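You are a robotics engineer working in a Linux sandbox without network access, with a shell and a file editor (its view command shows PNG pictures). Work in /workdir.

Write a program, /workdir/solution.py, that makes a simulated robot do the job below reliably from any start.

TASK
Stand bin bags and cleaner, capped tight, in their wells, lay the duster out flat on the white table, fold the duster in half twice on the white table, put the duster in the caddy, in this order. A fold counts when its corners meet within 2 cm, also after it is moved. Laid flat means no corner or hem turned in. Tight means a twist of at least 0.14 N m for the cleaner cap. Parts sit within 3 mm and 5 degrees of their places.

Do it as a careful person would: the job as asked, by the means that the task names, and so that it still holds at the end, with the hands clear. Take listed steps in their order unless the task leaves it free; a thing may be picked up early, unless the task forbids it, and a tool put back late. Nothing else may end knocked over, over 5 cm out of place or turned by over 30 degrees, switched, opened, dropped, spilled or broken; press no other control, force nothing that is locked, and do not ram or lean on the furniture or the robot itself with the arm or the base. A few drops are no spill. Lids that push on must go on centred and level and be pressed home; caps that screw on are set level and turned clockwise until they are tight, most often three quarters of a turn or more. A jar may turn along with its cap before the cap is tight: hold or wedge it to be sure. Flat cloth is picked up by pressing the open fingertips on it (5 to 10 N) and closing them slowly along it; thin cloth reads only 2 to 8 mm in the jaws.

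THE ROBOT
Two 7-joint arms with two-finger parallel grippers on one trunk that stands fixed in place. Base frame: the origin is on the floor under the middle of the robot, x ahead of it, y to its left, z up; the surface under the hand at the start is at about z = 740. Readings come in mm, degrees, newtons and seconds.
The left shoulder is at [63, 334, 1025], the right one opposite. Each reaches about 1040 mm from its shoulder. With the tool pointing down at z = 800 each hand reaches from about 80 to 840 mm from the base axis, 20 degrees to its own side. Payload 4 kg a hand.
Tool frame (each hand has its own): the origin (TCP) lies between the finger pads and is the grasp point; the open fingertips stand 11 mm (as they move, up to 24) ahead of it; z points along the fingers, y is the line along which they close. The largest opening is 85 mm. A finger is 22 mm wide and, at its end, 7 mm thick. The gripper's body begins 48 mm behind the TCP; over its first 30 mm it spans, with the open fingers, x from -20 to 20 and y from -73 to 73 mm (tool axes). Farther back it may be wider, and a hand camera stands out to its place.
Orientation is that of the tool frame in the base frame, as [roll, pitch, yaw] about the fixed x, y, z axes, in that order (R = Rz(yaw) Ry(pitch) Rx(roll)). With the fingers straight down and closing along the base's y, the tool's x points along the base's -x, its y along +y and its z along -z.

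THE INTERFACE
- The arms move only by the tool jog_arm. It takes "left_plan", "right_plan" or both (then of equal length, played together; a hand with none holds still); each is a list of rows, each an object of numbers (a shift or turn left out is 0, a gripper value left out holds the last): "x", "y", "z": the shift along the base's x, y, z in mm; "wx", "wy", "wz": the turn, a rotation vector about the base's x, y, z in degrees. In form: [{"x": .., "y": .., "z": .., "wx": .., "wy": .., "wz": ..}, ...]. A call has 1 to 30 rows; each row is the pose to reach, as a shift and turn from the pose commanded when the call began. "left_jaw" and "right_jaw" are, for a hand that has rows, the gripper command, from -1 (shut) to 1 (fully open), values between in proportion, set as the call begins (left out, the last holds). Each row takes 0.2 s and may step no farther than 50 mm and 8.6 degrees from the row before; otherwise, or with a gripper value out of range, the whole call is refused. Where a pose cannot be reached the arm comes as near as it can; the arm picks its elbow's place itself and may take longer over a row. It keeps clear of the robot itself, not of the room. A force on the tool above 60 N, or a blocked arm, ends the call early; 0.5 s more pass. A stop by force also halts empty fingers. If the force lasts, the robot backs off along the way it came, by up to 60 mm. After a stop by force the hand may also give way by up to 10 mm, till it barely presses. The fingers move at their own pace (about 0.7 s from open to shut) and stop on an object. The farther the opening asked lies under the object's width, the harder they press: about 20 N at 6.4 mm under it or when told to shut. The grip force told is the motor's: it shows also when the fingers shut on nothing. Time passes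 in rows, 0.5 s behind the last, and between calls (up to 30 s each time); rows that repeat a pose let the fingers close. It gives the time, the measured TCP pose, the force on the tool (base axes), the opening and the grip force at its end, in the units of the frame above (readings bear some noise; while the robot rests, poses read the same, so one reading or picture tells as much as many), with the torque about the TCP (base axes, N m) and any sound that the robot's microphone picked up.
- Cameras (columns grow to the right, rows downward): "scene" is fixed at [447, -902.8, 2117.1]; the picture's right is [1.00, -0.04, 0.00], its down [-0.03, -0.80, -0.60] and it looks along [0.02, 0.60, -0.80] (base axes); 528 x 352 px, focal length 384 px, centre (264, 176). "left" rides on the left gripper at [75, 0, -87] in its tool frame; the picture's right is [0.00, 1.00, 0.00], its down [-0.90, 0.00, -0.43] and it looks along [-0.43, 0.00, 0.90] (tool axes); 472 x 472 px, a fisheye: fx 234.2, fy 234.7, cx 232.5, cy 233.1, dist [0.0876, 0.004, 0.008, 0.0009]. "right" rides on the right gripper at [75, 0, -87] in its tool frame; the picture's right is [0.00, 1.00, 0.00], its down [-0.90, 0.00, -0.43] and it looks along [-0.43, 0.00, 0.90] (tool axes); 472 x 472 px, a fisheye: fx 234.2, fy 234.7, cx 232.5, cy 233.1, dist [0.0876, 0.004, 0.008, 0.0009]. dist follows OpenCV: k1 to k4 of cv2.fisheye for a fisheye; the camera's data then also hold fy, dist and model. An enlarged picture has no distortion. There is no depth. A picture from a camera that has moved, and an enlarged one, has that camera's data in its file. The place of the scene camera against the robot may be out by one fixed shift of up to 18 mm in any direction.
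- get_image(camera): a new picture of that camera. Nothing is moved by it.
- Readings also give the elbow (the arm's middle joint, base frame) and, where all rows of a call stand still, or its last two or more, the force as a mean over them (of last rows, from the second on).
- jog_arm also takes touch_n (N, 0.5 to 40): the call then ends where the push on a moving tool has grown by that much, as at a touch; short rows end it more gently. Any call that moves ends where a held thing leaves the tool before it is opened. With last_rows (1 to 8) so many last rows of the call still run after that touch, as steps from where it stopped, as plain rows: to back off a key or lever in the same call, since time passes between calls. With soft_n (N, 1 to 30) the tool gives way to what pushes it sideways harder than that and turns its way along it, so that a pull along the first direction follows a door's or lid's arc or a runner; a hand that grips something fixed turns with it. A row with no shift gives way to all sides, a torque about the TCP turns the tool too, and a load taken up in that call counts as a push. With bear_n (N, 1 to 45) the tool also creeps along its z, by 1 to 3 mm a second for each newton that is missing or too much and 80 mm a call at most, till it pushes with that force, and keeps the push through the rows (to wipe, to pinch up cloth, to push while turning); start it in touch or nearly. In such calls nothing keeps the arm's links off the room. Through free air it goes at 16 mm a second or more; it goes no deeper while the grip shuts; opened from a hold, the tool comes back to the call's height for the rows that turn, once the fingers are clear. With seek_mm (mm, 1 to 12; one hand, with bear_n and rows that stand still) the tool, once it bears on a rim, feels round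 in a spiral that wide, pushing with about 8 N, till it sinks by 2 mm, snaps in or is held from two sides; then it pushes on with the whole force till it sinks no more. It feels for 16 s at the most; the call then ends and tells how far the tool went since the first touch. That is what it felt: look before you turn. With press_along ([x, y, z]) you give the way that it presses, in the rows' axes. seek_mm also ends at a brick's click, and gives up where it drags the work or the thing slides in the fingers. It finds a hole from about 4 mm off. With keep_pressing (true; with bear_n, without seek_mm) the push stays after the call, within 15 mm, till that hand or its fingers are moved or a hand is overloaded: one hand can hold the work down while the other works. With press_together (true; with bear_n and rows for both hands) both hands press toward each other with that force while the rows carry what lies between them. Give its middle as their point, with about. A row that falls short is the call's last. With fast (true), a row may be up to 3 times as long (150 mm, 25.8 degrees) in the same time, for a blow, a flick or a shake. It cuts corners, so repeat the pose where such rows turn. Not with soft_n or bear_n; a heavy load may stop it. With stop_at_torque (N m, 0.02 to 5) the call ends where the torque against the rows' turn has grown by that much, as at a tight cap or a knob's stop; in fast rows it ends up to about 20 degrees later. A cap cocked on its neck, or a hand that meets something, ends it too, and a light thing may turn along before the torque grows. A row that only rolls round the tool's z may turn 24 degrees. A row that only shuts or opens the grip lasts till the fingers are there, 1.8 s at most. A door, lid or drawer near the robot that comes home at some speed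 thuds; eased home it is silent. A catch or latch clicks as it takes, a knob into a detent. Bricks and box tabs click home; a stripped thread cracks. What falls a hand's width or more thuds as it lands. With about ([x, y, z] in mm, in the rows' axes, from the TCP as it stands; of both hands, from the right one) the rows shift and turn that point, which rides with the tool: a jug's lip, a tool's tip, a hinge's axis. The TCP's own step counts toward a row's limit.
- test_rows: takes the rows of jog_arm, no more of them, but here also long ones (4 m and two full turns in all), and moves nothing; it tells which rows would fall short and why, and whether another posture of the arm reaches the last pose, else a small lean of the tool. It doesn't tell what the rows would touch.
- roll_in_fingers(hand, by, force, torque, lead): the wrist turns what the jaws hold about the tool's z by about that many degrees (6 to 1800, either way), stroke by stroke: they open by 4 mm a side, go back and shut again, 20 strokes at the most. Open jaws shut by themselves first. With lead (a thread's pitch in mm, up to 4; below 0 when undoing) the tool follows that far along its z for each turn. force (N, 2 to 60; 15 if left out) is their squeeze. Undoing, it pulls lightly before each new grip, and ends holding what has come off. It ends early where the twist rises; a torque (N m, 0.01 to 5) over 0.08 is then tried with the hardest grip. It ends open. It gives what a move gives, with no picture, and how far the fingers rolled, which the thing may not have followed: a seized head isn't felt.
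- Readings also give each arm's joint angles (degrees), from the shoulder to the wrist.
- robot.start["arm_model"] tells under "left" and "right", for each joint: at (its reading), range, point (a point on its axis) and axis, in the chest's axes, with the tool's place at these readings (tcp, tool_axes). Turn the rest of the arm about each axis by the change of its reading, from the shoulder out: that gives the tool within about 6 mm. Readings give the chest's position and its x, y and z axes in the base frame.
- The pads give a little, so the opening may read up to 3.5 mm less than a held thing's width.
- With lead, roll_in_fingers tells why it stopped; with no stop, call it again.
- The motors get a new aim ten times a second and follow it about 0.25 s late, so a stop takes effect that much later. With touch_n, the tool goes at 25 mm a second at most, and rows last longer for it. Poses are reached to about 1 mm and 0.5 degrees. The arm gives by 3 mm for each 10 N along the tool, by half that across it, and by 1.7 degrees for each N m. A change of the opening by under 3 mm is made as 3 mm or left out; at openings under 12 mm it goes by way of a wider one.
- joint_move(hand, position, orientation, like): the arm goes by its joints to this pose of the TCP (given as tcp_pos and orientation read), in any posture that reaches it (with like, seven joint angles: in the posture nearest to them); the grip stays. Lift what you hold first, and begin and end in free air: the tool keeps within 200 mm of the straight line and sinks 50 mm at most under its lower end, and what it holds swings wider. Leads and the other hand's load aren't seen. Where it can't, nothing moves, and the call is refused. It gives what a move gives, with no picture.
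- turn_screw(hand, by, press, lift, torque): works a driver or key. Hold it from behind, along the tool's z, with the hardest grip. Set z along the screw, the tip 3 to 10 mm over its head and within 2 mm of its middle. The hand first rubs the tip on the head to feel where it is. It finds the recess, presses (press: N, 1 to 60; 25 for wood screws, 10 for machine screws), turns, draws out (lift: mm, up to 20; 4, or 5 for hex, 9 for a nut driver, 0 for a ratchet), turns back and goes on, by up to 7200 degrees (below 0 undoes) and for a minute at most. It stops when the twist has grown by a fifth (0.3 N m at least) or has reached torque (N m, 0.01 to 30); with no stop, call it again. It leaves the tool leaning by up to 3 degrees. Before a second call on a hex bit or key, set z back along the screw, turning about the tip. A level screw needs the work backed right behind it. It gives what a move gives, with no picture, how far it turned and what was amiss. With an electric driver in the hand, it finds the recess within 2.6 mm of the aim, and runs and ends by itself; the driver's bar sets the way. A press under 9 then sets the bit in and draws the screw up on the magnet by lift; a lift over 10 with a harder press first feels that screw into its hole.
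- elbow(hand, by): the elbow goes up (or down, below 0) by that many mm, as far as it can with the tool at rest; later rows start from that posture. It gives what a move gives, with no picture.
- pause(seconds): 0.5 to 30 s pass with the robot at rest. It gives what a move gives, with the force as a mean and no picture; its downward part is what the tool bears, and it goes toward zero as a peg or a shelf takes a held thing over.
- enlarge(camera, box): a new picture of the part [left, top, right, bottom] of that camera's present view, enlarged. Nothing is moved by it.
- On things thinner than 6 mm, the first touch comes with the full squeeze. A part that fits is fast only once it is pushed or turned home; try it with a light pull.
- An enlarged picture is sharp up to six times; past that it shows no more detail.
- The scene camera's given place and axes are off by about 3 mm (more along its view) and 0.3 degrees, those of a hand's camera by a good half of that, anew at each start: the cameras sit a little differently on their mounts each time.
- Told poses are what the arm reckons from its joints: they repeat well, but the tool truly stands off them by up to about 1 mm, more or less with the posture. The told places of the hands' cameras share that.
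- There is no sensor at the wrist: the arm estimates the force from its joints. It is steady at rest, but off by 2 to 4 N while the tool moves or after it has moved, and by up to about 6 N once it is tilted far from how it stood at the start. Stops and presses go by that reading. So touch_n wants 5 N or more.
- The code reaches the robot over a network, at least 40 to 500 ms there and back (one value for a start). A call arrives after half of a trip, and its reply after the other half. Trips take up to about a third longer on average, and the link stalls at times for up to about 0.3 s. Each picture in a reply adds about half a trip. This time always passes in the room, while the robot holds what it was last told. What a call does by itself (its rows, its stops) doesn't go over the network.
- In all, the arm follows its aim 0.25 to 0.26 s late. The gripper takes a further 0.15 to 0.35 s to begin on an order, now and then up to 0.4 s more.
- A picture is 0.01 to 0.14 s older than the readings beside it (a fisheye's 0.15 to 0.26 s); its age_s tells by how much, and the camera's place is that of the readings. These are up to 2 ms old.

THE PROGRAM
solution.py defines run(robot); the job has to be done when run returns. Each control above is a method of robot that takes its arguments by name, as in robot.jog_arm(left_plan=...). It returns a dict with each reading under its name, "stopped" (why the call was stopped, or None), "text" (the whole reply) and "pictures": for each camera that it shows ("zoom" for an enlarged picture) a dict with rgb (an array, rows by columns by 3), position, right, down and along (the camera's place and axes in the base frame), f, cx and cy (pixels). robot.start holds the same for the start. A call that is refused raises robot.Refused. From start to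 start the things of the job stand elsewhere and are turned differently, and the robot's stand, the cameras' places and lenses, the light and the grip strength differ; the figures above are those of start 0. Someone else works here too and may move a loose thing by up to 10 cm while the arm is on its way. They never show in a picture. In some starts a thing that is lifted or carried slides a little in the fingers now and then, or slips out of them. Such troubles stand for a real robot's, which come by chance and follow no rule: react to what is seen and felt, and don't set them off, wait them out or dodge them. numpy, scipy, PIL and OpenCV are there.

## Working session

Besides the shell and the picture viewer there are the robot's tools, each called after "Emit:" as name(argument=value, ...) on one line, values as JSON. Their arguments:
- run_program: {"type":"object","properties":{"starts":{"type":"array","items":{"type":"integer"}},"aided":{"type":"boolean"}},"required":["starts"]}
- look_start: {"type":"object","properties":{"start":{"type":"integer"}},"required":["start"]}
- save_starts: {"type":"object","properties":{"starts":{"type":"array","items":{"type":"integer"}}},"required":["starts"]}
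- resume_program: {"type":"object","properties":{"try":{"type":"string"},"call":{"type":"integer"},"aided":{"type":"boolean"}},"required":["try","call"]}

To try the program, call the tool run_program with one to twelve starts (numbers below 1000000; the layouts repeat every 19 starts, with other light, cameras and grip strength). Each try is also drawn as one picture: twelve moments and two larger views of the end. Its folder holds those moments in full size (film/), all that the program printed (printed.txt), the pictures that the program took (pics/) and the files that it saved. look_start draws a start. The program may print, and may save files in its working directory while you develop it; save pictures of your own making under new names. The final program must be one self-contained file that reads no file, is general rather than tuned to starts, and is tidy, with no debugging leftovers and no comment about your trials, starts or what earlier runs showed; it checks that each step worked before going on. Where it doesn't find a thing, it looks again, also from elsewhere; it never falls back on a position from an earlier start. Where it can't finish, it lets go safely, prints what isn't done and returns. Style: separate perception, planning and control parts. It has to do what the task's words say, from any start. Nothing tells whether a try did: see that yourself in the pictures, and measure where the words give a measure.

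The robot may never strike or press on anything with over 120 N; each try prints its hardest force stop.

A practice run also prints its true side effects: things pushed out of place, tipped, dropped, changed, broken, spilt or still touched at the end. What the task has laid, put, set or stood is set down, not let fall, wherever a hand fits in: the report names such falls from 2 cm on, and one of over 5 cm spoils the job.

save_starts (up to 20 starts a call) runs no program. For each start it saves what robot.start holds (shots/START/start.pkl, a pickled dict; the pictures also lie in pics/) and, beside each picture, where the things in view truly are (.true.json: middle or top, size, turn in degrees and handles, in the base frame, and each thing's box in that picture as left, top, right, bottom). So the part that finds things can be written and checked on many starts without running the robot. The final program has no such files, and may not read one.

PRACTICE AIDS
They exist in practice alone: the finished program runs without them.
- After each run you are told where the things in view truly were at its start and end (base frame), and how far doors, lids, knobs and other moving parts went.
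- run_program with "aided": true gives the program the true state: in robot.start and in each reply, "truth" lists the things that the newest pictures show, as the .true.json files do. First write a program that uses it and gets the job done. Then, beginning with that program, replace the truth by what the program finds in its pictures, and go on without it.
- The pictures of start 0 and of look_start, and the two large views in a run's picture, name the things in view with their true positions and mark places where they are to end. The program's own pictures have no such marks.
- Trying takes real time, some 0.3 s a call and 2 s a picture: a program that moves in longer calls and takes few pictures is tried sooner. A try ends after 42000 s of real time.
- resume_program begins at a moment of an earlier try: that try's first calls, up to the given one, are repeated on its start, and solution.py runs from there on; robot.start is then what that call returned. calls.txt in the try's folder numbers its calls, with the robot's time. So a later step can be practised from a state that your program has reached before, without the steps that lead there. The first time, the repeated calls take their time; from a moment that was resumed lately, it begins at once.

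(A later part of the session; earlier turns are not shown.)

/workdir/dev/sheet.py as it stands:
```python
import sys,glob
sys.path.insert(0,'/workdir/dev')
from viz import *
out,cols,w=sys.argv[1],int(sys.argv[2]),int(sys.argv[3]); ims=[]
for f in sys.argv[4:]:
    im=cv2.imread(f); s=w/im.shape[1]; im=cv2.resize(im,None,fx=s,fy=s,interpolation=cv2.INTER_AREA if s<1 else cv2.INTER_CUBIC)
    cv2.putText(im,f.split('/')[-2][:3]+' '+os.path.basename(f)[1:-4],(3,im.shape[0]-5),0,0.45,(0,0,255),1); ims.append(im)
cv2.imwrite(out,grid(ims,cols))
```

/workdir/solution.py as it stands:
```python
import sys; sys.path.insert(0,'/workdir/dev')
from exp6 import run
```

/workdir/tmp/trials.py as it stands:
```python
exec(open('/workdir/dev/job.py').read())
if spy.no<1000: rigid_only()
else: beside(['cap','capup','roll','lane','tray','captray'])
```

```bash
cd /workdir && sed 's/ # .*//' runs/112_start1803/log.txt | head -60 | cut -c1-220; cat dev/head.py; ls runs/112_start1803 runs/112_start1803/pics | head -60
```

```text
    c1 t=7.5 joint_move hand=left |l n=0 p=[399.6,539.9,1050.0] f=[2.4,0.0,1.1] tz=0.06 o=85.1 g=0.1 j=[-35,13,-4,91,1,76,11]
    c2 t=15.2 joint_move hand=right |r n=0 p=[430.1,-399.9,1050.3] f=[-0.2,2.7,-1.4] tz=0.04 o=85.1 g=0.1 j=[-20,10,-11,94,2,76,9]
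    c3 t=17.4 jog_arm  |l n=7 p=[429.8,300.0,1050.2] f=[-0.4,1.3,0.2] tz=-0.06 o=85.1 g=0.0 j=[-13,10,-21,95,4,75,-9]
    c5 t=19.5 jog_arm  |l n=4 p=[369.9,420.3,1049.6] f=[0.7,0.8,-0.1] tz=0.12 o=85.1 g=0.2 j=[-28,3,-12,103,0,74,16]
    c7 t=22.0 jog_arm  |l n=3 p=[400.4,539.7,1050.6] f=[0.1,1.6,0.3] tz=0.08 o=85.1 g=0.0 j=[-34,13,-4,91,1,76,11]
    c8 t=24.2 jog_arm right_jaw=1.0 |r n=7 p=[464.9,-257.8,987.4] f=[0.2,0.5,-0.4] tz=0.06 o=85.1 g=0.0 j=[-2,18,-16,96,5,66,-16]
    c11 t=28.9 jog_arm right_jaw=1.0 |r n=15 p=[465.2,-307.5,915.3] f=[-0.5,1.2,-1.0] tz=-0.01 o=85.1 g=0.0 j=[6,22,4,106,-2,53,-91]
    c13 t=35.2 jog_arm right_jaw=1.0 |r n=25 p=[451.1,-456.8,915.2] f=[0.3,0.5,-1.3] tz=0.03 o=85.1 g=0.1 j=[-35,24,-23,104,12,54,87]
    c15 t=39.0 jog_arm right_jaw=1.0 |r n=13 p=[345.0,-478.1,973.0] f=[1.3,2.2,-0.2] tz=-0.09 o=85.1 g=0.0 j=[-35,7,-8,113,1,60,26]
    c18 t=42.0 jog_arm right_jaw=1.0 |r n=7 p=[345.4,-308.1,973.3] f=[0.1,0.8,-0.5] tz=0.0 o=85.1 g=0.0 j=[-16,3,-21,118,2,59,-6]
    c21 t=45.0 jog_arm right_jaw=1.0 |r n=7 p=[344.9,-137.8,972.5] f=[0.4,1.1,-1.4] tz=0.09 o=85.1 g=0.1 j=[5,13,-35,109,8,61,-43]
    c24 t=48.0 jog_arm right_jaw=1.0 |r n=7 p=[344.6,32.0,972.8] f=[-0.6,1.3,-0.1] tz=-0.04 o=85.1 g=0.1 j=[30,28,-34,88,16,68,-66]
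    c27 t=53.5 jog_arm right_jaw=1.0 |r n=14 p=[261.8,-450.4,948.3] f=[0.2,0.6,-1.4] tz=0.03 o=85.1 g=0.1 j=[-28,-2,3,129,0,53,31]
    c29 t=56.6 jog_arm right_jaw=1.0 |r n=7 p=[259.4,-302.6,968.5] f=[0.1,0.3,-0.6] tz=0.0 o=85.1 g=0.0 j=[-15,-10,-18,130,-4,59,-2]
    c31 t=59.8 jog_arm right_jaw=1.0 |r n=5 p=[261.2,-371.8,914.9] f=[-0.2,1.1,0.0] tz=0.04 o=85.1 g=0.0 j=[-20,-2,-8,137,0,46,13]
[32 t=60 r=56] Done: find the things.
    c33 t=62.2 jog_arm right_jaw=1.0 |r n=6 p=[264.1,-447.4,947.8] f=[0.7,1.7,0.3] tz=0.14 o=85.1 g=0.1 j=[-26,-2,4,129,0,53,30]
    c35 t=64.9 jog_arm right_jaw=0.46 |r n=7 p=[339.1,-447.7,915.5] f=[0.6,1.3,-0.7] tz=0.08 o=62.5 g=0.1 j=[-25,10,-3,123,1,47,-8]
    c36 t=66.7 jog_arm touch_n=12 |r n=2 p=[339.3,-447.4,894.4] f=[1.4,0.7,0.7] tz=0.14 o=62.5 g=0.1 j=[-25,12,-3,125,1,42,-8]
    c37 t=67.7 jog_arm  |r n=1 p=[338.4,-447.0,895.2] f=[0.2,1.9,-1.3] tz=0.05 o=62.5 g=0.0 j=[-26,12,-3,125,0,42,-8]
    c38 t=68.6 jog_arm  |r n=1 p=[338.6,-447.2,895.0] f=[0.3,2.0,-1.1] tz=0.03 o=62.5 g=0.2 j=[-26,12,-3,125,0,42,-8]
    c39 t=69.6 jog_arm  |r n=1 p=[339.2,-446.9,895.0] f=[0.5,1.1,-1.1] tz=0.03 o=62.5 g=0.0 j=[-25,13,-3,125,1,43,-8]
    c40 t=72.7 jog_arm touch_n=10 |r n=2 p=[338.7,-447.4,838.1] f=[1.1,1.3,-0.8] tz=0.12 o=62.0 g=0.1 j=[-24,20,-2,130,2,30,-9]
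    c41 t=74.8 jog_arm right_jaw=-1.0 |r n=3 p=[338.7,-447.3,838.4] f=[0.8,1.4,-0.6] tz=0.13 o=36.1 g=27.8 j=[-24,20,-2,130,2,30,-9]
    c42 t=78.0 jog_arm  |r n=12 p=[465.9,-308.1,902.2] f=[-1.1,1.0,-1.8] tz=0.06 o=36.1 g=28.0 j=[8,23,8,107,-4,50,-89]
    c44 t=80.5 jog_arm  |r n=6 p=[464.2,-381.5,897.0] f=[-0.4,2.9,-1.1] tz=0.24 o=35.6 g=28.0 j=[-1,23,9,107,-5,50,-78]
    c45 t=81.5 jog_arm  |r n=1 p=[466.0,-381.8,897.8] f=[-0.5,2.0,-0.5] tz=0.18 o=35.6 g=27.6 j=[-1,24,9,107,-5,50,-78]
    c46 t=82.5 jog_arm  |r n=1 p=[465.3,-381.0,896.5] f=[0.8,1.6,-1.3] tz=0.15 o=35.6 g=27.9 j=[0,24,9,107,-4,50,-78]
    c47 t=83.4 jog_arm  |r n=1 p=[465.1,-382.8,897.5] f=[-0.6,2.3,-1.9] tz=0.09 o=35.6 g=28.0 j=[-1,24,9,107,-5,50,-77]
    c48 t=85.8 jog_arm touch_n=7 |r n=19 p=[464.9,-383.5,881.3] f=[1.0,0.7,-1.1] tz=0.02 o=35.6 g=28.0 j=[-1,25,9,108,-5,47,-77] !! stopped in row 8 (right hand): the force on the tool changed by as much as was asked; th
    c49 t=87.1 jog_arm bear_n=6 |r n=3 p=[466.2,-383.7,881.1] f=[-0.2,-1.0,5.6] tz=0.06 o=35.6 g=27.5 j=[-1,25,9,108,-5,47,-77]
    c50 t=104.1 jog_arm bear_n=10 seek_mm=6 |r n=2 p=[465.8,-388.8,877.7] f=[-0.7,-0.1,4.3] tz=0.08 o=35.6 g=27.6 j=[-2,25,9,110,-6,44,-74] !! the right tool went since the first touch: [-0.2, -5.0, -3.1]
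    c51 t=105.4 jog_arm touch_n=7 |r n=12 p=[465.8,-388.5,877.9] f=[0.4,0.1,-1.1] tz=0.03 o=35.6 g=28.2 j=[-2,25,9,110,-6,44,-74] !! stopped in row 3 (right hand): the force on the tool changed by as much as was asked; t
    c52 t=106.8 jog_arm bear_n=6 |r n=3 p=[466.1,-388.3,875.7] f=[0.8,1.0,2.9] tz=0.04 o=35.6 g=27.6 j=[-3,25,9,110,-7,44,-73]
[52 t=107 r=102] Trouble: the bin bag roll did not go down into the small well.
    c53 t=107.8 jog_arm  |r n=1 p=[465.5,-387.7,889.2] f=[0.5,0.4,-3.7] tz=0.05 o=35.6 g=27.8 j=[-2,24,9,109,-6,46,-74]
    c54 t=110.2 jog_arm  |r n=8 p=[465.7,-498.5,851.4] f=[0.1,1.4,-0.7] tz=0.13 o=35.6 g=28.0 j=[-16,31,11,104,-8,45,-58]
    c55 t=111.2 jog_arm  |r n=1 p=[465.4,-496.6,852.3] f=[0.4,1.0,-1.2] tz=0.05 o=35.6 g=28.0 j=[-15,31,11,104,-8,45,-59]
    c56 t=112.2 jog_arm  |r n=1 p=[465.7,-498.4,851.9] f=[-0.6,1.5,-2.5] tz=0.14 o=35.6 g=27.5 j=[-16,31,11,104,-8,45,-58]
    c57 t=113.2 jog_arm  |r n=1 p=[465.8,-497.5,852.1] f=[1.2,1.1,-2.2] tz=0.09 o=35.6 g=28.0 j=[-15,31,11,104,-8,45,-59]
    c58 t=115.1 jog_arm touch_n=7 |r n=5 p=[466.0,-498.3,844.6] f=[-0.2,1.6,-2.3] tz=0.07 o=35.6 g=27.8 j=[-15,32,11,105,-8,44,-59] !! stopped in row 5 (right hand): the force on the tool changed by as much as was asked;
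    c59 t=116.5 jog_arm bear_n=6 |r n=3 p=[465.9,-499.3,841.5] f=[-1.4,-0.8,5.3] tz=0.23 o=35.6 g=28.3 j=[-15,32,11,105,-8,44,-58]
    c60 t=118.6 jog_arm right_jaw=0.37 |r n=2 p=[465.8,-499.4,841.5] f=[-0.4,2.1,-0.6] tz=0.17 o=58.7 g=0.0 j=[-15,32,11,105,-8,44,-58]
    c61 t=120.3 jog_arm  |r n=4 p=[465.2,-497.3,957.4] f=[-0.9,1.6,-1.7] tz=-0.1 o=58.7 g=0.0 j=[-13,22,13,96,-6,62,-61]
    c62 t=124.2 jog_arm right_jaw=1.0 |r n=15 p=[390.3,-499.5,947.3] f=[1.3,1.0,-0.4] tz=0.02 o=85.1 g=0.1 j=[-30,15,-3,108,1,56,26]
[63 t=124 r=121] RIMS bin bag roll [ 466. -499.  860.] [ -6.5 -17.4   0. ] 0.0
    c64 t=127.2 jog_arm right_jaw=1.0 |r n=9 p=[409.0,-547.8,948.4] f=[0.8,1.7,-0.8] tz=0.22 o=85.1 g=0.1 j=[-39,20,-9,101,4,59,68]
[65 t=127 r=124] RIMS bin bag roll [ 466. -499.  860.] [ -5.2 -19.    0. ] 0.0
    c66 t=130.3 jog_arm right_jaw=1.0 |r n=9 p=[345.0,-477.6,972.4] f=[0.5,0.2,-1.6] tz=-0.01 o=85.1 g=0.0 j=[-31,7,-4,114,0,59,27]
    c69 t=133.3 jog_arm right_jaw=1.0 |r n=7 p=[345.4,-308.0,973.0] f=[0.5,0.2,-1.7] tz=-0.05 o=85.1 g=0.0 j=[-12,3,-17,118,1,59,-6]
    c72 t=136.3 jog_arm right_jaw=1.0 |r n=7 p=[344.7,-137.6,973.4] f=[0.8,1.1,-1.2] tz=-0.05 o=85.1 g=0.1 j=[7,12,-31,109,7,60,-42]
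    c75 t=139.3 jog_arm right_jaw=1.0 |r n=7 p=[345.0,31.8,972.7] f=[0.8,0.8,-0.7] tz=0.03 o=85.1 g=0.0 j=[31,28,-31,89,15,68,-65]
    c78 t=145.1 jog_arm right_jaw=1.0 |r n=15 p=[390.9,-489.3,948.4] f=[0.1,2.0,-0.6] tz=0.17 o=85.1 g=0.1 j=[-36,15,-12,109,4,56,22]
[79 t=145 r=141] RIMS bin bag roll [ 466. -489.  860.] [ -6.7 -23.8   0. ] 0.0
    c80 t=148.2 jog_arm right_jaw=1.0 |r n=9 p=[408.8,-537.1,947.1] f=[-0.3,2.2,-0.4] tz=0.19 o=85.1 g=0.1 j=[-44,20,-18,102,7,59,64]
[81 t=148 r=144] RIMS bin bag roll [ 466. -489.  860.] [ -6.7 -23.8   0. ] 0.0
    c82 t=153.0 jog_arm right_jaw=1.0 |r n=17 p=[251.9,35.9,948.8] f=[-0.5,1.8,-1.4] tz=0.06 o=85.1 g=0.1 j=[44,22,-24,100,11,60,-73]
[83 t=153 r=147] RIMS bin bag roll [328.  36. 860.] [-19.4 -12.3   0. ] 0.2
    c84 t=156.2 jog_arm right_jaw=1.0 |r n=9 p=[270.8,-12.6,947.3] f=[0.5,1.1,-1.1] tz=0.18 o=85.1 g=0.0 j=[31,20,-33,106,12,58,-29]
[85 t=156 r=150] RIMS bin bag roll [328.  36. 860.] [ -5.7 -12.8   0. ] 0.18
import glob,pickle,cv2,sys,re,json,time
sys.path.insert(0,'/workdir/dev')
from viz import *
S=load_src(); globals().update({k:v for k,v in S.__dict__.items() if not k.startswith('__')})
def kept(run,name):
    f=sorted(glob.glob(f'/workdir/runs/{run}/k*_{name}.pkl'))[-1]; return pickle.load(open(f,'rb'))
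def label(im,t): im=np.ascontiguousarray(im); cv2.putText(im,str(t),(4,14),0,0.5,(0,255,255),1); return im
def bgr(c): return np.clip(c.rgb[...,::-1],0,255).astype(np.uint8).copy()
def tr(T,name,key='centre'):
    return np.array([t for t in T if t['name']==name and key in t][-1][key])
runs/112_start1803:
calls.txt
film
film.png
log.txt
pics
printed.txt
solution.py

runs/112_start1803/pics:
000_left.json
000_left.png
000_right.json
000_right.png
000_scene.json
000_scene.png
006_left.json
006_left.png
008_left.json
008_left.png
012_right.json
012_right.png
013_zoom.json
013_zoom.png
016_zoom.json
016_zoom.png
019_zoom.json
019_zoom.png
021_zoom.json
021_zoom.png
022_zoom.json
022_zoom.png
025_zoom.json
025_zoom.png
026_zoom.json
026_zoom.png
028_zoom.json
028_zoom.png
029_zoom.json
029_zoom.png
032_zoom.json
032_zoom.png
033_zoom.json
033_zoom.png
036_zoom.json
036_zoom.png
038_zoom.json
038_zoom.png
041_zoom.json
041_zoom.png
043_zoom.json
043_zoom.png
055_zoom.json
055_zoom.png
080_zoom.json
080_zoom.png
082_zoom.json
082_zoom.png
084_zoom.json
084_zoom.png
```

```bash
cd /workdir && cat dev/stub.sh; cat dev/viz.py | head -80; ls dev; sed -n '48,54p' runs/112_start1803/log.txt | cut -c1-700; cat tmp/tops.py | head -40
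```

```text
cd /workdir; printf "import sys; sys.path.insert(0,'/workdir/dev')\nfrom exp6 import run\n" > solution.py
import json, glob, os, sys, cv2, numpy as np
def load_src(parts=None):
    import types
    m=types.ModuleType('sol'); sys.modules['sol']=m
    for f in sorted(glob.glob('/workdir/src/*.py')):
        exec(compile(open(f).read(),f,'exec'),m.__dict__)
    return m
def load_pic(S,f,gains=None):
    d=json.load(open(f[:-4]+'.json')); d['rgb']=cv2.imread(f)[...,::-1].copy(); d['rgb']=d['rgb']*(gains if gains is not None else 1); return S.Camera(d)
def draw(v,corners=(),truth=(),gain=1.4,scale=1):
    im=np.clip(v.rgb[...,::-1]*gain,0,255).astype(np.uint8).copy()
    if scale!=1: im=cv2.resize(im,None,fx=scale,fy=scale,interpolation=cv2.INTER_CUBIC)
    px=lambda p: tuple(int(round(a)) for a in (v.cell(np.array(p)[:2])[::-1]+0.5)*scale-0.5)
    for i,t in enumerate(truth):
        t=v.camera.slide(np.array(t,float),v.z); cv2.circle(im,px(t),7,(255,255,0),1); cv2.putText(im,str(i),px(t+[-6,6,0]),0,0.4,(255,255,0),1)
    for c in corners:
        for h in c.hems: cv2.line(im,px(c.tip),px(c.tip[:2]+18*np.array([np.cos(np.radians(h)),np.sin(np.radians(h))])),(0,0,255),1)
    return im
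def grid(ims,cols):
    H=max(i.shape[0] for i in ims); W=max(i.shape[1] for i in ims)
    ims=[cv2.copyMakeBorder(i if i.ndim==3 else cv2.cvtColor(i,cv2.COLOR_GRAY2BGR),0,H-i.shape[0],0,W-i.shape[1],cv2.BORDER_CONSTANT) for i in ims]
    cols=min(cols,len(ims))
    while len(ims)%cols: ims.append(np.zeros_like(ims[0]))
    return np.vstack([np.hstack(ims[j:j+cols]) for j in range(0,len(ims),cols)])
__pycache__
batch.sh
batch2.py
build.sh
calib.py
common.py
devrig.py
dropsum.sh
ed.py
evo.py
exp1.py
exp2.py
exp3.py
exp4.py
exp5.py
exp6.py
feats.py
flips.py
flips2.py
gates.py
head.py
heights.py
job.py
last.sh
lastn.sh
lib.py
looks.py
mont.py
packs.py
par.py
pinches.py
policy.py
sheet.py
sides.py
stereo.py
stub.sh
trays.py
viz.py
[65 t=127 r=124] RIMS bin bag roll [ 466. -499.  860.] [ -5.2 -19.    0. ] 0.0
    c66 t=130.3 jog_arm right_jaw=1.0 |r n=9 p=[345.0,-477.6,972.4] f=[0.5,0.2,-1.6] tz=-0.01 o=85.1 g=0.0 j=[-31,7,-4,114,0,59,27] # [[360,269,757],[476,253,748],[480,304,792],[456,489,743]] open=0.31 top=801
    c69 t=133.3 jog_arm right_jaw=1.0 |r n=7 p=[345.4,-308.0,973.0] f=[0.5,0.2,-1.7] tz=-0.05 o=85.1 g=0.0 j=[-12,3,-17,118,1,59,-6] # [[360,269,757],[476,253,748],[480,304,792],[456,489,743]] open=0.31 top=801
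    c72 t=136.3 jog_arm right_jaw=1.0 |r n=7 p=[344.7,-137.6,973.4] f=[0.8,1.1,-1.2] tz=-0.05 o=85.1 g=0.1 j=[7,12,-31,109,7,60,-42] # [[360,269,757],[476,253,748],[480,304,792],[456,489,743]] open=0.31 top=801
    c75 t=139.3 jog_arm right_jaw=1.0 |r n=7 p=[345.0,31.8,972.7] f=[0.8,0.8,-0.7] tz=0.03 o=85.1 g=0.0 j=[31,28,-31,89,15,68,-65] # [[360,269,757],[476,253,748],[480,304,792],[456,489,743]] open=0.31 top=801
    c78 t=145.1 jog_arm right_jaw=1.0 |r n=15 p=[390.9,-489.3,948.4] f=[0.1,2.0,-0.6] tz=0.17 o=85.1 g=0.1 j=[-36,15,-12,109,4,56,22] # [[360,269,757],[476,253,748],[480,304,792],[456,489,743]] open=0.31 top=801
[79 t=145 r=141] RIMS bin bag roll [ 466. -489.  860.] [ -6.7 -23.8   0. ] 0.0
import sys,glob,os,re
sys.path.insert(0,'dev')
from head import *
run,a,b=sys.argv[1],int(sys.argv[2]),int(sys.argv[3])
F=sorted([f for f in glob.glob(f'runs/{run}/pics/*.png') if re.search('left|right',f)],key=lambda f:int(os.path.basename(f).split('_')[0]))
print(len(F))
ims=[]
for f in F[a:b]:
    c=load_pic(S,f); v=TopView([c],vec(float(sys.argv[4]),float(sys.argv[5])),vec(200,250),744,2.6)
    ims.append(label(np.clip(v.rgb[::-1,::-1,::-1]*1.2,0,255).astype(np.uint8),os.path.basename(f)[:6]))
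while len(ims)%8: ims.append(ims[0]*0)
cv2.imwrite('tmp/s.png',np.vstack([np.hstack(ims[i:i+8]) for i in range(0,len(ims),8)]))
```

```bash
cd /workdir && python3 dev/sheet.py tmp/a.png 3 420 runs/112_start1803/pics/016_zoom.png runs/112_start1803/pics/019_zoom.png runs/112_start1803/pics/055_zoom.png $(ls runs/112_start1800/pics/*zoom.png | sed -n '2p;3p;16p')
```

```text
(no output)
```

View /workdir/tmp/a.png

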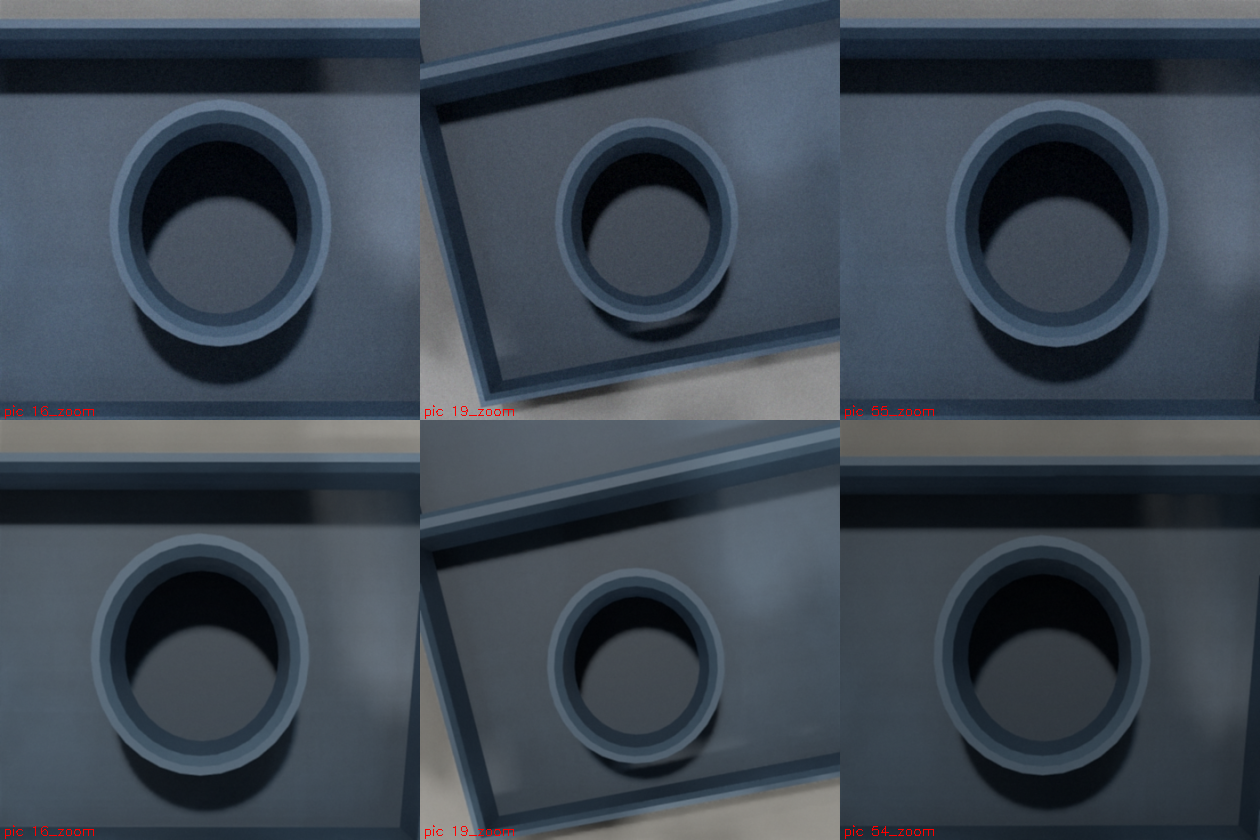

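```bash
cd /workdir && ls runs/112_start1803/film; cat dev/exp6.py dev/devrig.py | head -120; sed 's/ # .*//' runs/112_start1800/log.txt | sed -n '/c119 /,/c160 /p' | cut -c1-260
```

```text
00_0s.png
01_29s.png
02_53s.png
03_73s.png
04_110s.png
05_139s.png
06_180s.png
07_227s.png
08_282s.png
09_333s.png
10_416s.png
11_509s.png
from devrig import *
S=load_src(); globals().update({k:v for k,v in S.__dict__.items() if not k.startswith('__')})
TRIALS=open('/workdir/tmp/trials.py').read()
def camd(c):
    return dict(rgb=np.clip(c.rgb,0,255).astype(np.uint8),position=c.position,right=c.axes[0],down=c.axes[1],along=c.axes[2],f=c.focal[0],fy=c.focal[1],cx=c.centre[0],cy=c.centre[1],dist=c.dist,model='fisheye' if c.dist is not None else 'pin')
def order(C):
    m=C[:,:2].mean(0); a=[wrap(heading(c[:2]-m)) for c in C]
    return [int(np.argmin([abs(wrap(x-t)) for x in a])) for t in (135,-135,-45,45)]  # near-left, near-right, far-right, far-left
def run(robot):
    spy=Spy(robot); S.print=spy.say
    def truth():
        d=spy.thing('duster'); return np.array(d['own_corners']) if d else np.zeros((4,3))
    def spread(C): return round(max(norm(a[:2]-b[:2]) for a in C for b in C))
    init=S.ClothView.__init__
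    def spied(self,cameras,centre,half,z,step):
        init(self,cameras,centre,half,z,step); self.args=(cameras,centre,half,z,step)
    S.ClothView.__init__=spied
    def save(name,v,corners=True):
        c,*r=v.args; spy.keep(name,([camd(x) for x in c],*r))
        im=draw(v,v.corners if corners else (),truth() if spy.thing('duster') else (),gain=1.2); cv2.putText(im,f'{spy.no} c{spy.n} {name}',(4,14),0,0.5,(0,255,255),1); spy.show(name,im)
    def trace(cls,name,show=None):
        f=getattr(cls,name)
        def g(self,*a,**k):
            try: r=f(self,*a,**k)
            except S.Trouble as e:
                spy.say(name,'RAISED',e); raise
            spy.say(name,show(a,r) if show else spy.duster()); return r
        setattr(cls,name,g)
    try:
        exec(TRIALS,{**globals(),**locals()})
    except Exception: spy.say(traceback.format_exc())
"""development only: logging wrapper"""
import os,re,time,pickle,sys,traceback,json
sys.path.insert(0,'/workdir/dev')
from viz import *
class Spy:
    def __init__(s,robot):
        s._r=robot; s.start=robot.start; s.Refused=robot.Refused; s.n=0; s.t0=time.time(); s.truth=robot.start.get('truth',[]); s.f=open('log.txt','w'); s.t=robot.start.get('t',0)
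        s.no=int(re.search(r'start(\d+)',os.getcwd()).group(1)); s.pics=[]
    def say(s,*a):
        print(f'[{s.n} t={s.t:.0f} r={time.time()-s.t0:.0f}]',*a,file=s.f,flush=True)
    def thing(s,name,key=None):
        L=[t for t in s.truth if t['name']==name and (key is None or key in t)]; return L[-1] if L else None
    def duster(s):
        d=s.thing('duster'); return (str([[int(a) for a in c] for c in d['own_corners']]).replace(' ','')+f" open={d['lies_open']} top={d['top_z']:.0f}") if d else ''
    def __getattr__(s,name):
        def call(**k):
            s.n+=1
            try: r=getattr(s._r,name)(**k)
            except s.Refused as e:
                s.say('REFUSED',name,e); raise
            if r.get('truth'):
                new=r['truth']; names={t['name'] for t in new}; s.truth=[t for t in s.truth if t['name'] not in names]+new
            if 't' in r:
                s.t=r['t']; hs=[h for h in ('left','right') if h+'_plan' in k or k.get('hand')==h] or ['left','right']
                o=f"{name} "+' '.join(f'{a}={round(v,2) if isinstance(v,float) else v}' for a,v in k.items() if not a.endswith('_plan') and a not in('position','orientation','like'))
                for h in hs: o+=f" |{h[0]} n={len(k.get(h+'_plan',[]))} p={r[h+'_tcp_pos']} f={r[h+'_wrist_force']} tz={r[h+'_ft_torque'][2]} o={r[h+'_opening']} g={r[h+'_grip_force']} j={[round(a) for a in r[h+'_joint angles']]}".replace(', ',',')
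                extra=[l for l in r['text'].split('\n') if not l.startswith(('left_','right_','t:','chest','left joints','right joints'))]
                if extra: o+=' !! '+' | '.join(extra)
                print(f'    c{s.n} t={s.t:.1f}',o,'#',s.duster(),file=s.f,flush=True)
            for c,p in r.get('pictures',{}).items():
                s.pics.append((s.n,k.get('camera'),[float(a) for a in p['position']],float(p['f']),float(p['cx']),s.truth))
            return r
        return call
    def keep(s,name,obj):
        pickle.dump(dict(obj=obj,truth=s.truth,call=s.n),open(f'k{s.n:03d}_{name}.pkl','wb'))
    def show(s,name,im): cv2.imwrite(f'v{s.n:03d}_{name}.png',im)
    c119 t=197.2 jog_arm right_jaw=1.0 |r n=7 p=[411.5,-160.9,914.7] f=[-1.6,0.0,1.8] tz=0.08 o=84.8 g=0.0 j=[154,-51,92,110,53,77,-79]
    c122 t=200.3 jog_arm right_jaw=0.41 |r n=8 p=[487.3,-160.3,915.4] f=[0.9,-1.2,0.5] tz=-0.08 o=60.0 g=0.1 j=[158,-50,103,97,51,76,-95]
    c123 t=205.9 jog_arm touch_n=12 |r n=4 p=[486.8,-161.6,795.9] f=[-0.9,0.7,2.2] tz=0.16 o=60.0 g=0.0 j=[161,-60,112,104,63,64,-103]
    c124 t=206.8 jog_arm  |r n=1 p=[486.9,-161.6,796.1] f=[-0.8,0.8,2.2] tz=0.17 o=60.0 g=0.0 j=[161,-60,112,104,63,64,-103]
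    c125 t=208.8 jog_arm touch_n=10 |r n=1 p=[486.4,-160.9,766.1] f=[-0.3,0.2,1.3] tz=0.13 o=60.0 g=0.0 j=[162,-63,115,105,67,61,-105]
    c126 t=210.5 jog_arm right_jaw=-1.0 |r n=3 p=[486.6,-160.6,766.2] f=[-1.2,-0.8,0.5] tz=0.05 o=34.0 g=40.1 j=[162,-63,115,105,67,61,-105]
    c127 t=215.8 jog_arm  |r n=23 p=[472.2,-109.9,968.3] f=[0.6,0.8,-1.9] tz=-0.06 o=34.0 g=39.7 j=[165,-61,82,90,61,97,6]
[128 t=216 r=188] RIMS cleaner bottle [479. -35. 880.] [-0.1  0.6  0. ] 0.6
    c129 t=222.9 jog_arm left_jaw=1.0 |l n=30 p=[479.3,228.2,960.4] f=[-0.6,2.2,-0.4] tz=0.16 o=85.2 g=0.0 j=[-45,40,-41,103,-31,59,119]
    c130 t=225.0 jog_arm left_jaw=1.0 |l n=7 p=[478.2,40.1,799.0] f=[0.3,0.7,1.1] tz=0.08 o=85.2 g=0.0 j=[-35,85,-52,106,-43,28,147]
    c131 t=226.5 jog_arm  |r n=4 p=[472.1,-109.9,967.9] f=[0.8,-0.2,-0.2] tz=0.04 o=34.0 g=39.4 j=[165,-61,82,90,61,97,6]
[132 t=226 r=200] RIMS cleaner bottle [479. -34. 880.] [-0. -0.  0.] 0.57
    c133 t=227.8 jog_arm  |l n=1 p=[478.8,36.6,798.1] f=[-0.1,1.4,1.8] tz=0.13 o=85.2 g=0.1 j=[-35,85,-52,106,-43,28,147]
    c134 t=228.8 jog_arm  |l n=1 p=[478.8,35.5,798.3] f=[0.6,1.8,1.6] tz=0.03 o=85.2 g=0.2 j=[-35,86,-52,106,-43,28,148]
    c135 t=229.7 jog_arm  |l n=1 p=[478.6,36.9,798.3] f=[0.8,1.5,0.6] tz=-0.11 o=85.2 g=0.0 j=[-35,85,-53,106,-43,27,148]
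    c136 t=233.2 jog_arm touch_n=10 |l n=2 p=[478.7,-32.1,779.7] f=[2.2,2.6,1.0] tz=-0.25 o=85.2 g=0.0 j=[-28,92,-58,104,-46,18,151]
    c137 t=235.2 jog_arm left_jaw=-1.0 |l n=3 p=[478.5,-31.7,780.2] f=[1.9,2.5,0.5] tz=-0.23 o=47.2 g=38.5 j=[-28,92,-57,104,-46,19,150]
    c138 t=236.7 jog_arm  |r n=4 p=[472.3,-108.9,967.8] f=[-0.1,0.0,0.1] tz=-0.06 o=34.0 g=39.4 j=[165,-61,82,90,61,97,6]
[139 t=237 r=210] RIMS cleaner bottle [479. -34. 880.] [-0.1 -0.6  0. ] 0.48
    c140 t=239.6 jog_arm  |r n=9 p=[426.0,-87.6,968.0] f=[0.1,-0.8,0.2] tz=-0.07 o=34.0 g=40.2 j=[166,-53,88,96,53,88,-37]
[141 t=240 r=214] RIMS cleaner bottle [479. -34. 880.] [-0.4 -0.1  0. ] 0.54
    c142 t=241.5 jog_arm  |r n=6 p=[475.1,-37.6,938.8] f=[-0.3,-0.8,1.1] tz=0.0 o=34.0 g=39.4 j=[176,-60,93,84,60,91,-35] !! right hand out of reach, approached as far as the arm can: row 4 (row 4: joint 1 at its end (1 is at the shoulder); short by 5.0 mm and
    c143 t=242.5 jog_arm  |r n=1 p=[479.4,-36.2,921.0] f=[-1.2,0.2,2.4] tz=0.07 o=34.0 g=39.3 j=[175,-66,88,86,66,93,-38]
    c144 t=243.4 jog_arm  |r n=1 p=[479.4,-36.2,921.2] f=[-1.2,0.3,2.4] tz=0.07 o=34.0 g=40.4 j=[175,-65,88,86,66,93,-38] !! right hand out of reach, approached as far as the arm can: row 1 (row 1: joint 1 at its end (1 is at the shoulder); short by 4.0 mm and
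    c145 t=244.9 jog_arm  |r n=1 p=[478.3,-35.8,919.3] f=[0.1,0.2,2.3] tz=-0.01 o=34.0 g=39.7 j=[175,-63,92,86,63,90,-36]
    c146 t=245.8 jog_arm touch_n=7 |r n=8 p=[478.3,-35.8,919.2] f=[0.0,0.1,2.4] tz=-0.01 o=34.0 g=40.0 j=[175,-63,92,86,63,90,-36] !! right hand out of reach, approached as far as the arm can: row 1 (row 1: joint 1 at its end (1 is at the shoulder); short by 3
    c147 t=247.1 jog_arm bear_n=6 |r n=3 p=[478.4,-36.3,916.5] f=[-0.4,0.2,2.9] tz=0.28 o=34.0 g=39.7 j=[175,-63,92,86,63,90,-36]
    c148 t=265.6 jog_arm bear_n=10 seek_mm=6 |r n=2 p=[473.5,-36.6,898.3] f=[6.0,-4.1,8.8] tz=0.13 o=34.0 g=40.5 j=[175,-63,94,89,64,87,-38] !! right hand out of reach, approached as far as the arm can: row 2 (row 2: joint 1 at its end (1 is at the shoulder); 
    c149 t=266.5 jog_arm touch_n=7 |r n=1 p=[473.3,-36.3,898.3] f=[6.7,-3.9,8.6] tz=0.06 o=34.0 g=39.5 j=[175,-65,91,89,66,89,-40]
    c150 t=267.9 jog_arm bear_n=6 |r n=3 p=[473.4,-36.6,898.4] f=[6.6,-3.0,5.0] tz=0.05 o=34.0 g=39.2 j=[175,-65,91,89,66,89,-40]
    c151 t=270.3 jog_arm right_jaw=0.18 |r n=2 p=[474.5,-37.1,898.2] f=[-0.4,0.0,1.1] tz=0.07 o=49.6 g=0.1 j=[175,-66,91,89,66,89,-39]
    c152 t=271.6 jog_arm right_jaw=0.18 |r n=9 p=[469.9,-34.6,895.1] f=[1.1,0.1,0.5] tz=0.06 o=50.0 g=0.3 j=[175,-64,94,90,64,86,-22] !! right hand out of reach, approached as far as the arm can: row 3 (row 3: joint 1 at its end (1 is at the shoulder); short b
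    c153 t=273.7 jog_arm  |r n=7 p=[477.5,-35.8,895.5] f=[-0.3,0.3,2.0] tz=-0.07 o=49.6 g=0.0 j=[175,-65,93,88,65,88,25] !! right hand out of reach, approached as far as the arm can: row 7 (row 7: joint 1 at its end (1 is at the shoulder); short by 2.0 mm and 
    c154 t=274.6 jog_arm  |r n=1 p=[478.3,-35.8,894.9] f=[-1.9,0.7,2.0] tz=0.09 o=49.6 g=0.0 j=[175,-68,89,88,68,91,28] !! right hand out of reach, approached as far as the arm can: row 1 (row 1: joint 1 at its end (1 is at the shoulder); short by 2.0 mm and 4
    c155 t=276.1 jog_arm  |r n=1 p=[478.3,-36.2,895.6] f=[-0.1,0.3,1.4] tz=-0.06 o=49.6 g=0.0 j=[175,-65,93,88,64,88,34]
    c156 t=278.0 jog_arm right_jaw=-1.0 |r n=2 p=[478.4,-36.1,895.8] f=[0.3,0.2,1.3] tz=-0.07 o=33.6 g=39.6 j=[175,-65,93,88,64,88,34]
    c157 t=279.3 jog_arm bear_n=8 |r n=3 p=[478.9,-36.0,895.7] f=[-2.4,0.6,8.5] tz=-0.04 o=33.6 g=39.5 j=[175,-65,93,87,64,88,34]
    c158 t=284.9 jog_arm bear_n=8 stop_at_torque=0.45 |r n=17 p=[478.6,-35.2,894.3] f=[0.1,1.6,7.7] tz=0.02 o=33.6 g=40.2 j=[176,-56,106,88,55,78,-120]
    c159 t=286.0 jog_arm  |r n=2 p=[478.7,-35.4,894.2] f=[-1.9,1.5,6.9] tz=-0.03 o=33.6 g=40.1 j=[175,-63,96,88,62,85,-133]
    c160 t=287.9 jog_arm right_jaw=0.18 |r n=2 p=[478.7,-35.5,894.3] f=[-0.4,-0.3,1.1] tz=0.05 o=50.4 g=0.1 j=[176,-63,96,88,62,85,-133]
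```

```bash
cd /workdir && sed 's/ # .*//' runs/112_start1800/log.txt | sed -n '/c84 /,/c119 /p' | sed 's/ f=.*j=/ j=/' | cut -c1-200; echo; grep -l "j=\[1[0-9][0-9],-\|j=\[-1[0-9][0-9],-" runs/1[01][0-9]_start*/log.txt runs/9[0-9]_start*/log.txt | head -40
```

```text
    c84 t=150.6 jog_arm right_jaw=0.31 |r n=2 p=[463.7,-166.4,904.7] j=[92,38,71,145,17,-23,-58] !! heard: thud
    c85 t=151.5 jog_arm  |r n=1 p=[463.5,-166.6,945.3] j=[101,30,79,142,18,-12,-54]
    c86 t=153.4 jog_arm right_jaw=-1.0 |r n=3 p=[463.3,-166.2,945.8] j=[101,30,79,142,18,-12,-54]
[86 t=153 r=135] DROP cap at [ 482. -166.  916.]
    c89 t=155.6 jog_arm right_jaw=-0.76 |r n=2 p=[463.3,-166.2,945.8] j=[101,30,79,142,18,-12,-54]
[89 t=156 r=137] Trouble: the cleaner cap is not between the fingers.
    c90 t=156.5 jog_arm  |r n=1 p=[464.2,-166.6,959.6] j=[104,28,83,141,18,-9,-53]
    c91 t=160.7 jog_arm right_jaw=1.0 |r n=12 p=[446.3,-529.5,972.6] j=[106,-37,108,96,37,74,-6]
    c94 t=163.5 jog_arm right_jaw=1.0 |r n=7 p=[446.9,-359.9,973.1] j=[123,-30,107,104,31,69,-26]
    c97 t=166.2 jog_arm right_jaw=1.0 |r n=7 p=[447.4,-190.2,973.4] j=[153,-31,113,100,30,70,-48]
    c100 t=168.9 jog_arm right_jaw=1.0 |r n=7 p=[448.0,-32.9,972.4] j=[176,-52,97,86,51,87,-78] !! right hand out of reach, approached as far as the arm can: row 5 (row 5: joint 1 at its end (1 is at 
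    c103 t=172.3 jog_arm right_jaw=1.0 |r n=6 p=[408.0,-160.1,915.5] j=[154,-52,91,111,53,77,-80]
    c105 t=174.4 jog_arm right_jaw=1.0 |r n=5 p=[402.5,-79.2,967.9] j=[167,-48,92,98,48,83,-82]
[106 t=174 r=155] RIMS cleaner bottle [477. -79. 880.] [-1.3  0.2  0. ] 0.67
    c107 t=177.3 jog_arm right_jaw=0.79 |r n=7 p=[474.6,-79.2,915.2] j=[169,-61,92,92,61,87,-49]
    c108 t=178.2 jog_arm  |r n=1 p=[475.6,-79.0,915.1] j=[169,-61,93,92,61,87,-49]
    c109 t=181.8 jog_arm touch_n=10 |r n=2 p=[475.2,-78.5,841.7] j=[170,-66,98,97,67,80,-53]
    c110 t=183.8 jog_arm right_jaw=-1.0 |r n=3 p=[475.3,-78.2,842.4] j=[170,-66,98,97,67,80,-52]
    c111 t=185.3 jog_arm  |r n=6 p=[477.6,-36.3,861.5] j=[175,-71,90,90,71,90,-56] !! right hand out of reach, approached as far as the arm can: row 4 (row 4: joint 1 at its end (1 is at the shoulder)
    c112 t=186.2 jog_arm  |r n=1 p=[478.5,-36.4,861.8] j=[175,-71,90,90,71,90,-56] !! right hand out of reach, approached as far as the arm can: row 1 (row 1: joint 1 at its end (1 is at the shoulder)
    c113 t=187.2 jog_arm  |r n=1 p=[478.4,-35.4,861.0] j=[176,-71,90,90,71,90,-56] !! right hand out of reach, approached as far as the arm can: row 1 (row 1: joint 1 at its end (1 is at the shoulder)
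    c114 t=188.1 jog_arm  |r n=1 p=[479.2,-35.5,861.5] j=[175,-72,90,90,71,90,-56] !! right hand out of reach, approached as far as the arm can: row 1 (row 1: joint 1 at its end (1 is at the shoulder)
    c115 t=190.2 jog_arm touch_n=7 |r n=7 p=[478.9,-35.4,842.6] j=[175,-73,91,91,73,88,-57]
    c116 t=191.5 jog_arm bear_n=6 |r n=3 p=[478.8,-35.1,842.5] j=[175,-73,91,91,73,88,-57]
    c117 t=193.4 jog_arm right_jaw=0.65 |r n=2 p=[478.8,-35.4,842.6] j=[175,-73,91,91,73,88,-57]
    c118 t=195.1 jog_arm  |r n=4 p=[478.8,-36.5,957.6] j=[175,-58,93,82,58,91,-48]
[118 t=195 r=171] place_bottle [479. -35. 880.]
    c119 t=197.2 jog_arm right_jaw=1.0 |r n=7 p=[411.5,-160.9,914.7] j=[154,-51,92,110,53,77,-79]

runs/112_start1800/log.txt
runs/112_start1806/log.txt
runs/112_start1808/log.txtgrep: runs/9[0-9]_start*/log.txt: No such file or directory
```

```bash
cd /workdir && sed 's/ # .*//' runs/112_start1803/log.txt | sed -n '/c90 /,/c145 /p' | sed 's/ f=.*o=/ o=/' | cut -c1-180; cat runs/112_start1803/printed.txt | tail -5; grep -c "did not go down" runs/*/printed.txt runs/*/log.txt | grep -v ":0"
```

```text
    c90 t=170.9 jog_arm right_jaw=1.0 |r n=8 p=[391.5,-486.2,931.0] o=85.1 g=0.0 j=[-24,16,2,111,-1,53,27]
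[91 t=171 r=165] sees_lying ('bin bag roll', array([ 466., -486.,  758.]), True, (array([ 466., -484.,  758.]), array([ 0.01745241, -0.9998477 ,  0.        ])))
    c92 t=175.4 jog_arm right_jaw=0.41 |r n=15 p=[465.8,-483.9,914.3] o=60.5 g=0.1 j=[-9,25,16,101,-8,55,-60]
    c93 t=179.9 jog_arm touch_n=12 |r n=3 p=[466.3,-484.2,827.3] o=60.5 g=0.0 j=[-11,34,14,107,-12,41,-57]
    c94 t=183.1 jog_arm touch_n=12 |r n=2 p=[465.6,-483.4,767.3] o=60.5 g=0.2 j=[-13,40,12,109,-15,32,-54]
    c95 t=185.1 jog_arm right_jaw=-1.0 |r n=3 p=[465.8,-483.3,767.7] o=35.6 g=27.6 j=[-13,40,12,109,-15,31,-54]
    c96 t=190.8 jog_arm  |r n=25 p=[419.3,29.4,790.6] o=35.6 g=27.0 j=[54,44,14,93,-15,44,-122]
    c97 t=193.7 jog_arm touch_n=6 |r n=9 p=[420.2,28.7,768.3] o=35.6 g=27.9 j=[53,46,14,94,-16,41,-122] !! stopped in row 9 (right hand): the force on the tool changed by as much a
    c98 t=195.3 jog_arm right_jaw=0.41 |r n=2 p=[420.2,28.7,768.3] o=60.5 g=0.1 j=[53,46,14,94,-16,41,-122]
    c99 t=197.7 jog_arm  |r n=8 p=[419.7,28.4,960.6] o=60.5 g=0.0 j=[56,31,18,82,-10,69,-126]
    c100 t=201.9 jog_arm right_jaw=1.0 |r n=15 p=[345.2,29.5,930.9] o=85.1 g=0.0 j=[49,27,-4,94,2,59,-53]
[101 t=202 r=188] sees_lying ('bin bag roll', array([420.,  29., 758.]), True, (array([420.,  21., 758.]), array([ 0.01745241, -0.9998477 ,  0.        ])))
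    c102 t=206.6 jog_arm right_jaw=0.41 |r n=16 p=[421.0,-58.4,914.4] o=60.5 g=0.1 j=[-34,49,-67,118,1,23,73]
    c103 t=211.9 jog_arm touch_n=12 |r n=4 p=[421.5,-57.2,805.2] o=60.5 g=0.0 j=[-28,61,-55,120,8,9,78]
    c104 t=214.9 jog_arm touch_n=12 |r n=2 p=[420.8,-18.8,766.8] o=60.5 g=0.1 j=[-20,66,-51,119,9,2,77]
    c105 t=216.9 jog_arm right_jaw=-1.0 |r n=3 p=[420.9,-18.9,766.9] o=36.1 g=27.5 j=[-20,66,-51,119,9,2,77]
    c106 t=221.0 jog_arm  |r n=17 p=[420.5,-0.8,865.0] o=36.1 g=27.8 j=[54,62,-7,54,28,103,28]
    c107 t=223.9 jog_arm touch_n=6 |r n=10 p=[420.8,-1.6,844.8] o=36.1 g=27.3 j=[54,64,-6,55,28,101,27] !! stopped in row 10 (right hand): the force on the tool changed by as much 
    c108 t=225.5 jog_arm right_jaw=0.41 |r n=2 p=[420.8,-1.5,844.8] o=60.1 g=0.0 j=[54,64,-6,55,28,101,27]
    c109 t=227.4 jog_arm  |r n=6 p=[419.4,37.5,959.9] o=60.1 g=0.1 j=[57,55,-6,48,30,109,30]
    c110 t=231.8 joint_move hand=right |r n=0 p=[429.6,-400.6,1050.5] o=60.1 g=0.1 j=[-16,10,-6,95,1,75,10]
    c111 t=235.8 jog_arm right_jaw=1.0 |r n=13 p=[346.2,-9.2,947.6] o=84.7 g=0.1 j=[31,24,-25,97,11,61,-59]
    c113 t=238.9 jog_arm right_jaw=0.46 |r n=9 p=[421.9,-10.6,914.4] o=62.0 g=0.1 j=[21,35,-32,90,20,62,-13]
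    c114 t=240.6 jog_arm touch_n=12 |r n=2 p=[422.7,-9.6,895.5] o=62.0 g=0.1 j=[22,36,-31,92,21,58,-14]
    c115 t=241.6 jog_arm  |r n=1 p=[422.6,-10.6,894.8] o=62.0 g=0.1 j=[22,36,-31,91,21,59,-14]
    c116 t=242.6 jog_arm  |r n=1 p=[422.9,-9.7,894.6] o=62.0 g=0.0 j=[22,36,-31,92,21,58,-14]
    c117 t=243.6 jog_arm  |r n=1 p=[422.8,-9.9,895.6] o=62.0 g=0.1 j=[22,36,-31,91,21,59,-15]
    c118 t=246.7 jog_arm touch_n=10 |r n=2 p=[421.9,-10.5,838.1] o=62.0 g=0.1 j=[23,41,-30,95,24,50,-17]
    c119 t=248.7 jog_arm right_jaw=-1.0 |r n=3 p=[421.9,-10.5,838.6] o=36.1 g=28.1 j=[22,41,-30,95,24,50,-17]
    c120 t=253.7 jog_arm  |r n=21 p=[465.7,-307.5,902.2] o=36.1 g=28.0 j=[6,23,4,106,-2,51,-91]
    c122 t=256.1 jog_arm  |r n=6 p=[465.1,-381.9,897.3] o=36.1 g=28.1 j=[-4,24,6,107,-3,50,-79]
    c123 t=257.1 jog_arm  |r n=1 p=[465.3,-381.3,897.1] o=36.1 g=27.9 j=[-3,23,6,107,-3,49,-80]
    c124 t=258.1 jog_arm  |r n=1 p=[466.1,-381.4,896.8] o=36.1 g=27.7 j=[-3,24,6,106,-3,50,-80]
    c125 t=259.1 jog_arm  |r n=1 p=[464.8,-382.1,896.4] o=36.1 g=27.9 j=[-4,24,6,107,-3,50,-79]
    c126 t=263.5 jog_arm touch_n=7 |r n=18 p=[465.0,-382.5,844.0] o=36.1 g=28.0 j=[-4,29,5,111,-4,41,-78]
    c127 t=265.0 jog_arm bear_n=6 |r n=3 p=[465.3,-382.3,842.7] o=36.1 g=27.6 j=[-4,29,6,111,-4,40,-78]
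    c128 t=267.4 jog_arm right_jaw=0.37 |r n=2 p=[465.2,-382.3,842.7] o=58.1 g=0.1 j=[-4,29,6,111,-5,40,-78]
    c129 t=269.1 jog_arm  |r n=4 p=[464.8,-382.6,956.1] o=58.1 g=0.0 j=[-2,19,7,101,-3,60,-79]
    c130 t=272.9 jog_arm right_jaw=1.0 |r n=15 p=[390.7,-382.0,952.0] o=84.7 g=0.0 j=[-16,11,-7,114,1,56,8]
    c132 t=275.3 jog_arm right_jaw=1.0 |r n=6 p=[446.7,-270.6,988.0] o=84.7 g=0.1 j=[-1,15,-12,100,4,65,-12]
[134 t=275 r=244] Done: stand the bin bags in their well.
    c135 t=278.7 jog_arm right_jaw=1.0 |r n=8 p=[260.3,-302.1,967.7] o=84.7 g=0.1 j=[-5,-9,-10,130,-2,59,-5]
    c137 t=281.5 jog_arm right_jaw=0.79 |r n=5 p=[334.7,-301.4,915.0] o=75.9 g=0.0 j=[-4,7,-10,127,2,46,-8]
    c138 t=282.5 jog_arm  |r n=1 p=[335.7,-302.2,915.1] o=75.9 g=0.0 j=[-4,7,-10,127,2,46,-8]
    c139 t=283.5 jog_arm  |r n=1 p=[334.6,-301.7,915.1] o=75.9 g=0.1 j=[-4,7,-10,127,1,46,-7]
    c140 t=284.4 jog_arm  |r n=1 p=[336.4,-301.3,915.4] o=75.9 g=0.0 j=[-4,7,-10,126,2,46,-8]
    c141 t=288.2 jog_arm touch_n=10 |r n=2 p=[334.5,-301.2,841.6] o=75.9 g=0.1 j=[-1,18,-9,134,6,29,-12]
    c142 t=290.6 jog_arm right_jaw=-1.0 |r n=3 p=[334.4,-301.2,841.8] o=48.0 g=27.1 j=[-1,18,-9,134,6,29,-12]
    c143 t=292.9 jog_arm  |r n=11 p=[355.4,-371.5,888.1] o=29.3 g=27.3 j=[-16,13,-7,126,0,41,9] !! stopped in row 5 (right hand): the held thing left the tool; the commanded pose i
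    c144 t=295.0 jog_arm right_jaw=-0.08 |r n=2 p=[355.6,-371.9,887.9] o=39.2 g=0.1 j=[-16,13,-7,126,0,41,9]
[144 t=295 r=257] place_bottle RAISED the cleaner bottle is not between the fingers
[144 t=295 r=257] Trouble: the cleaner bottle is not between the fingers.
    c145 t=296.4 jog_arm  |r n=3 p=[353.9,-371.0,957.9] o=39.2 g=0.0 j=[-16,5,-7,119,0,56,9]
runs/066_start16/log.txt:1
runs/086_start49/log.txt:1
runs/088_start61/log.txt:1
runs/096_start1343/log.txt:1
runs/106_start1609/log.txt:1
runs/112_start1803/log.txt:1
```

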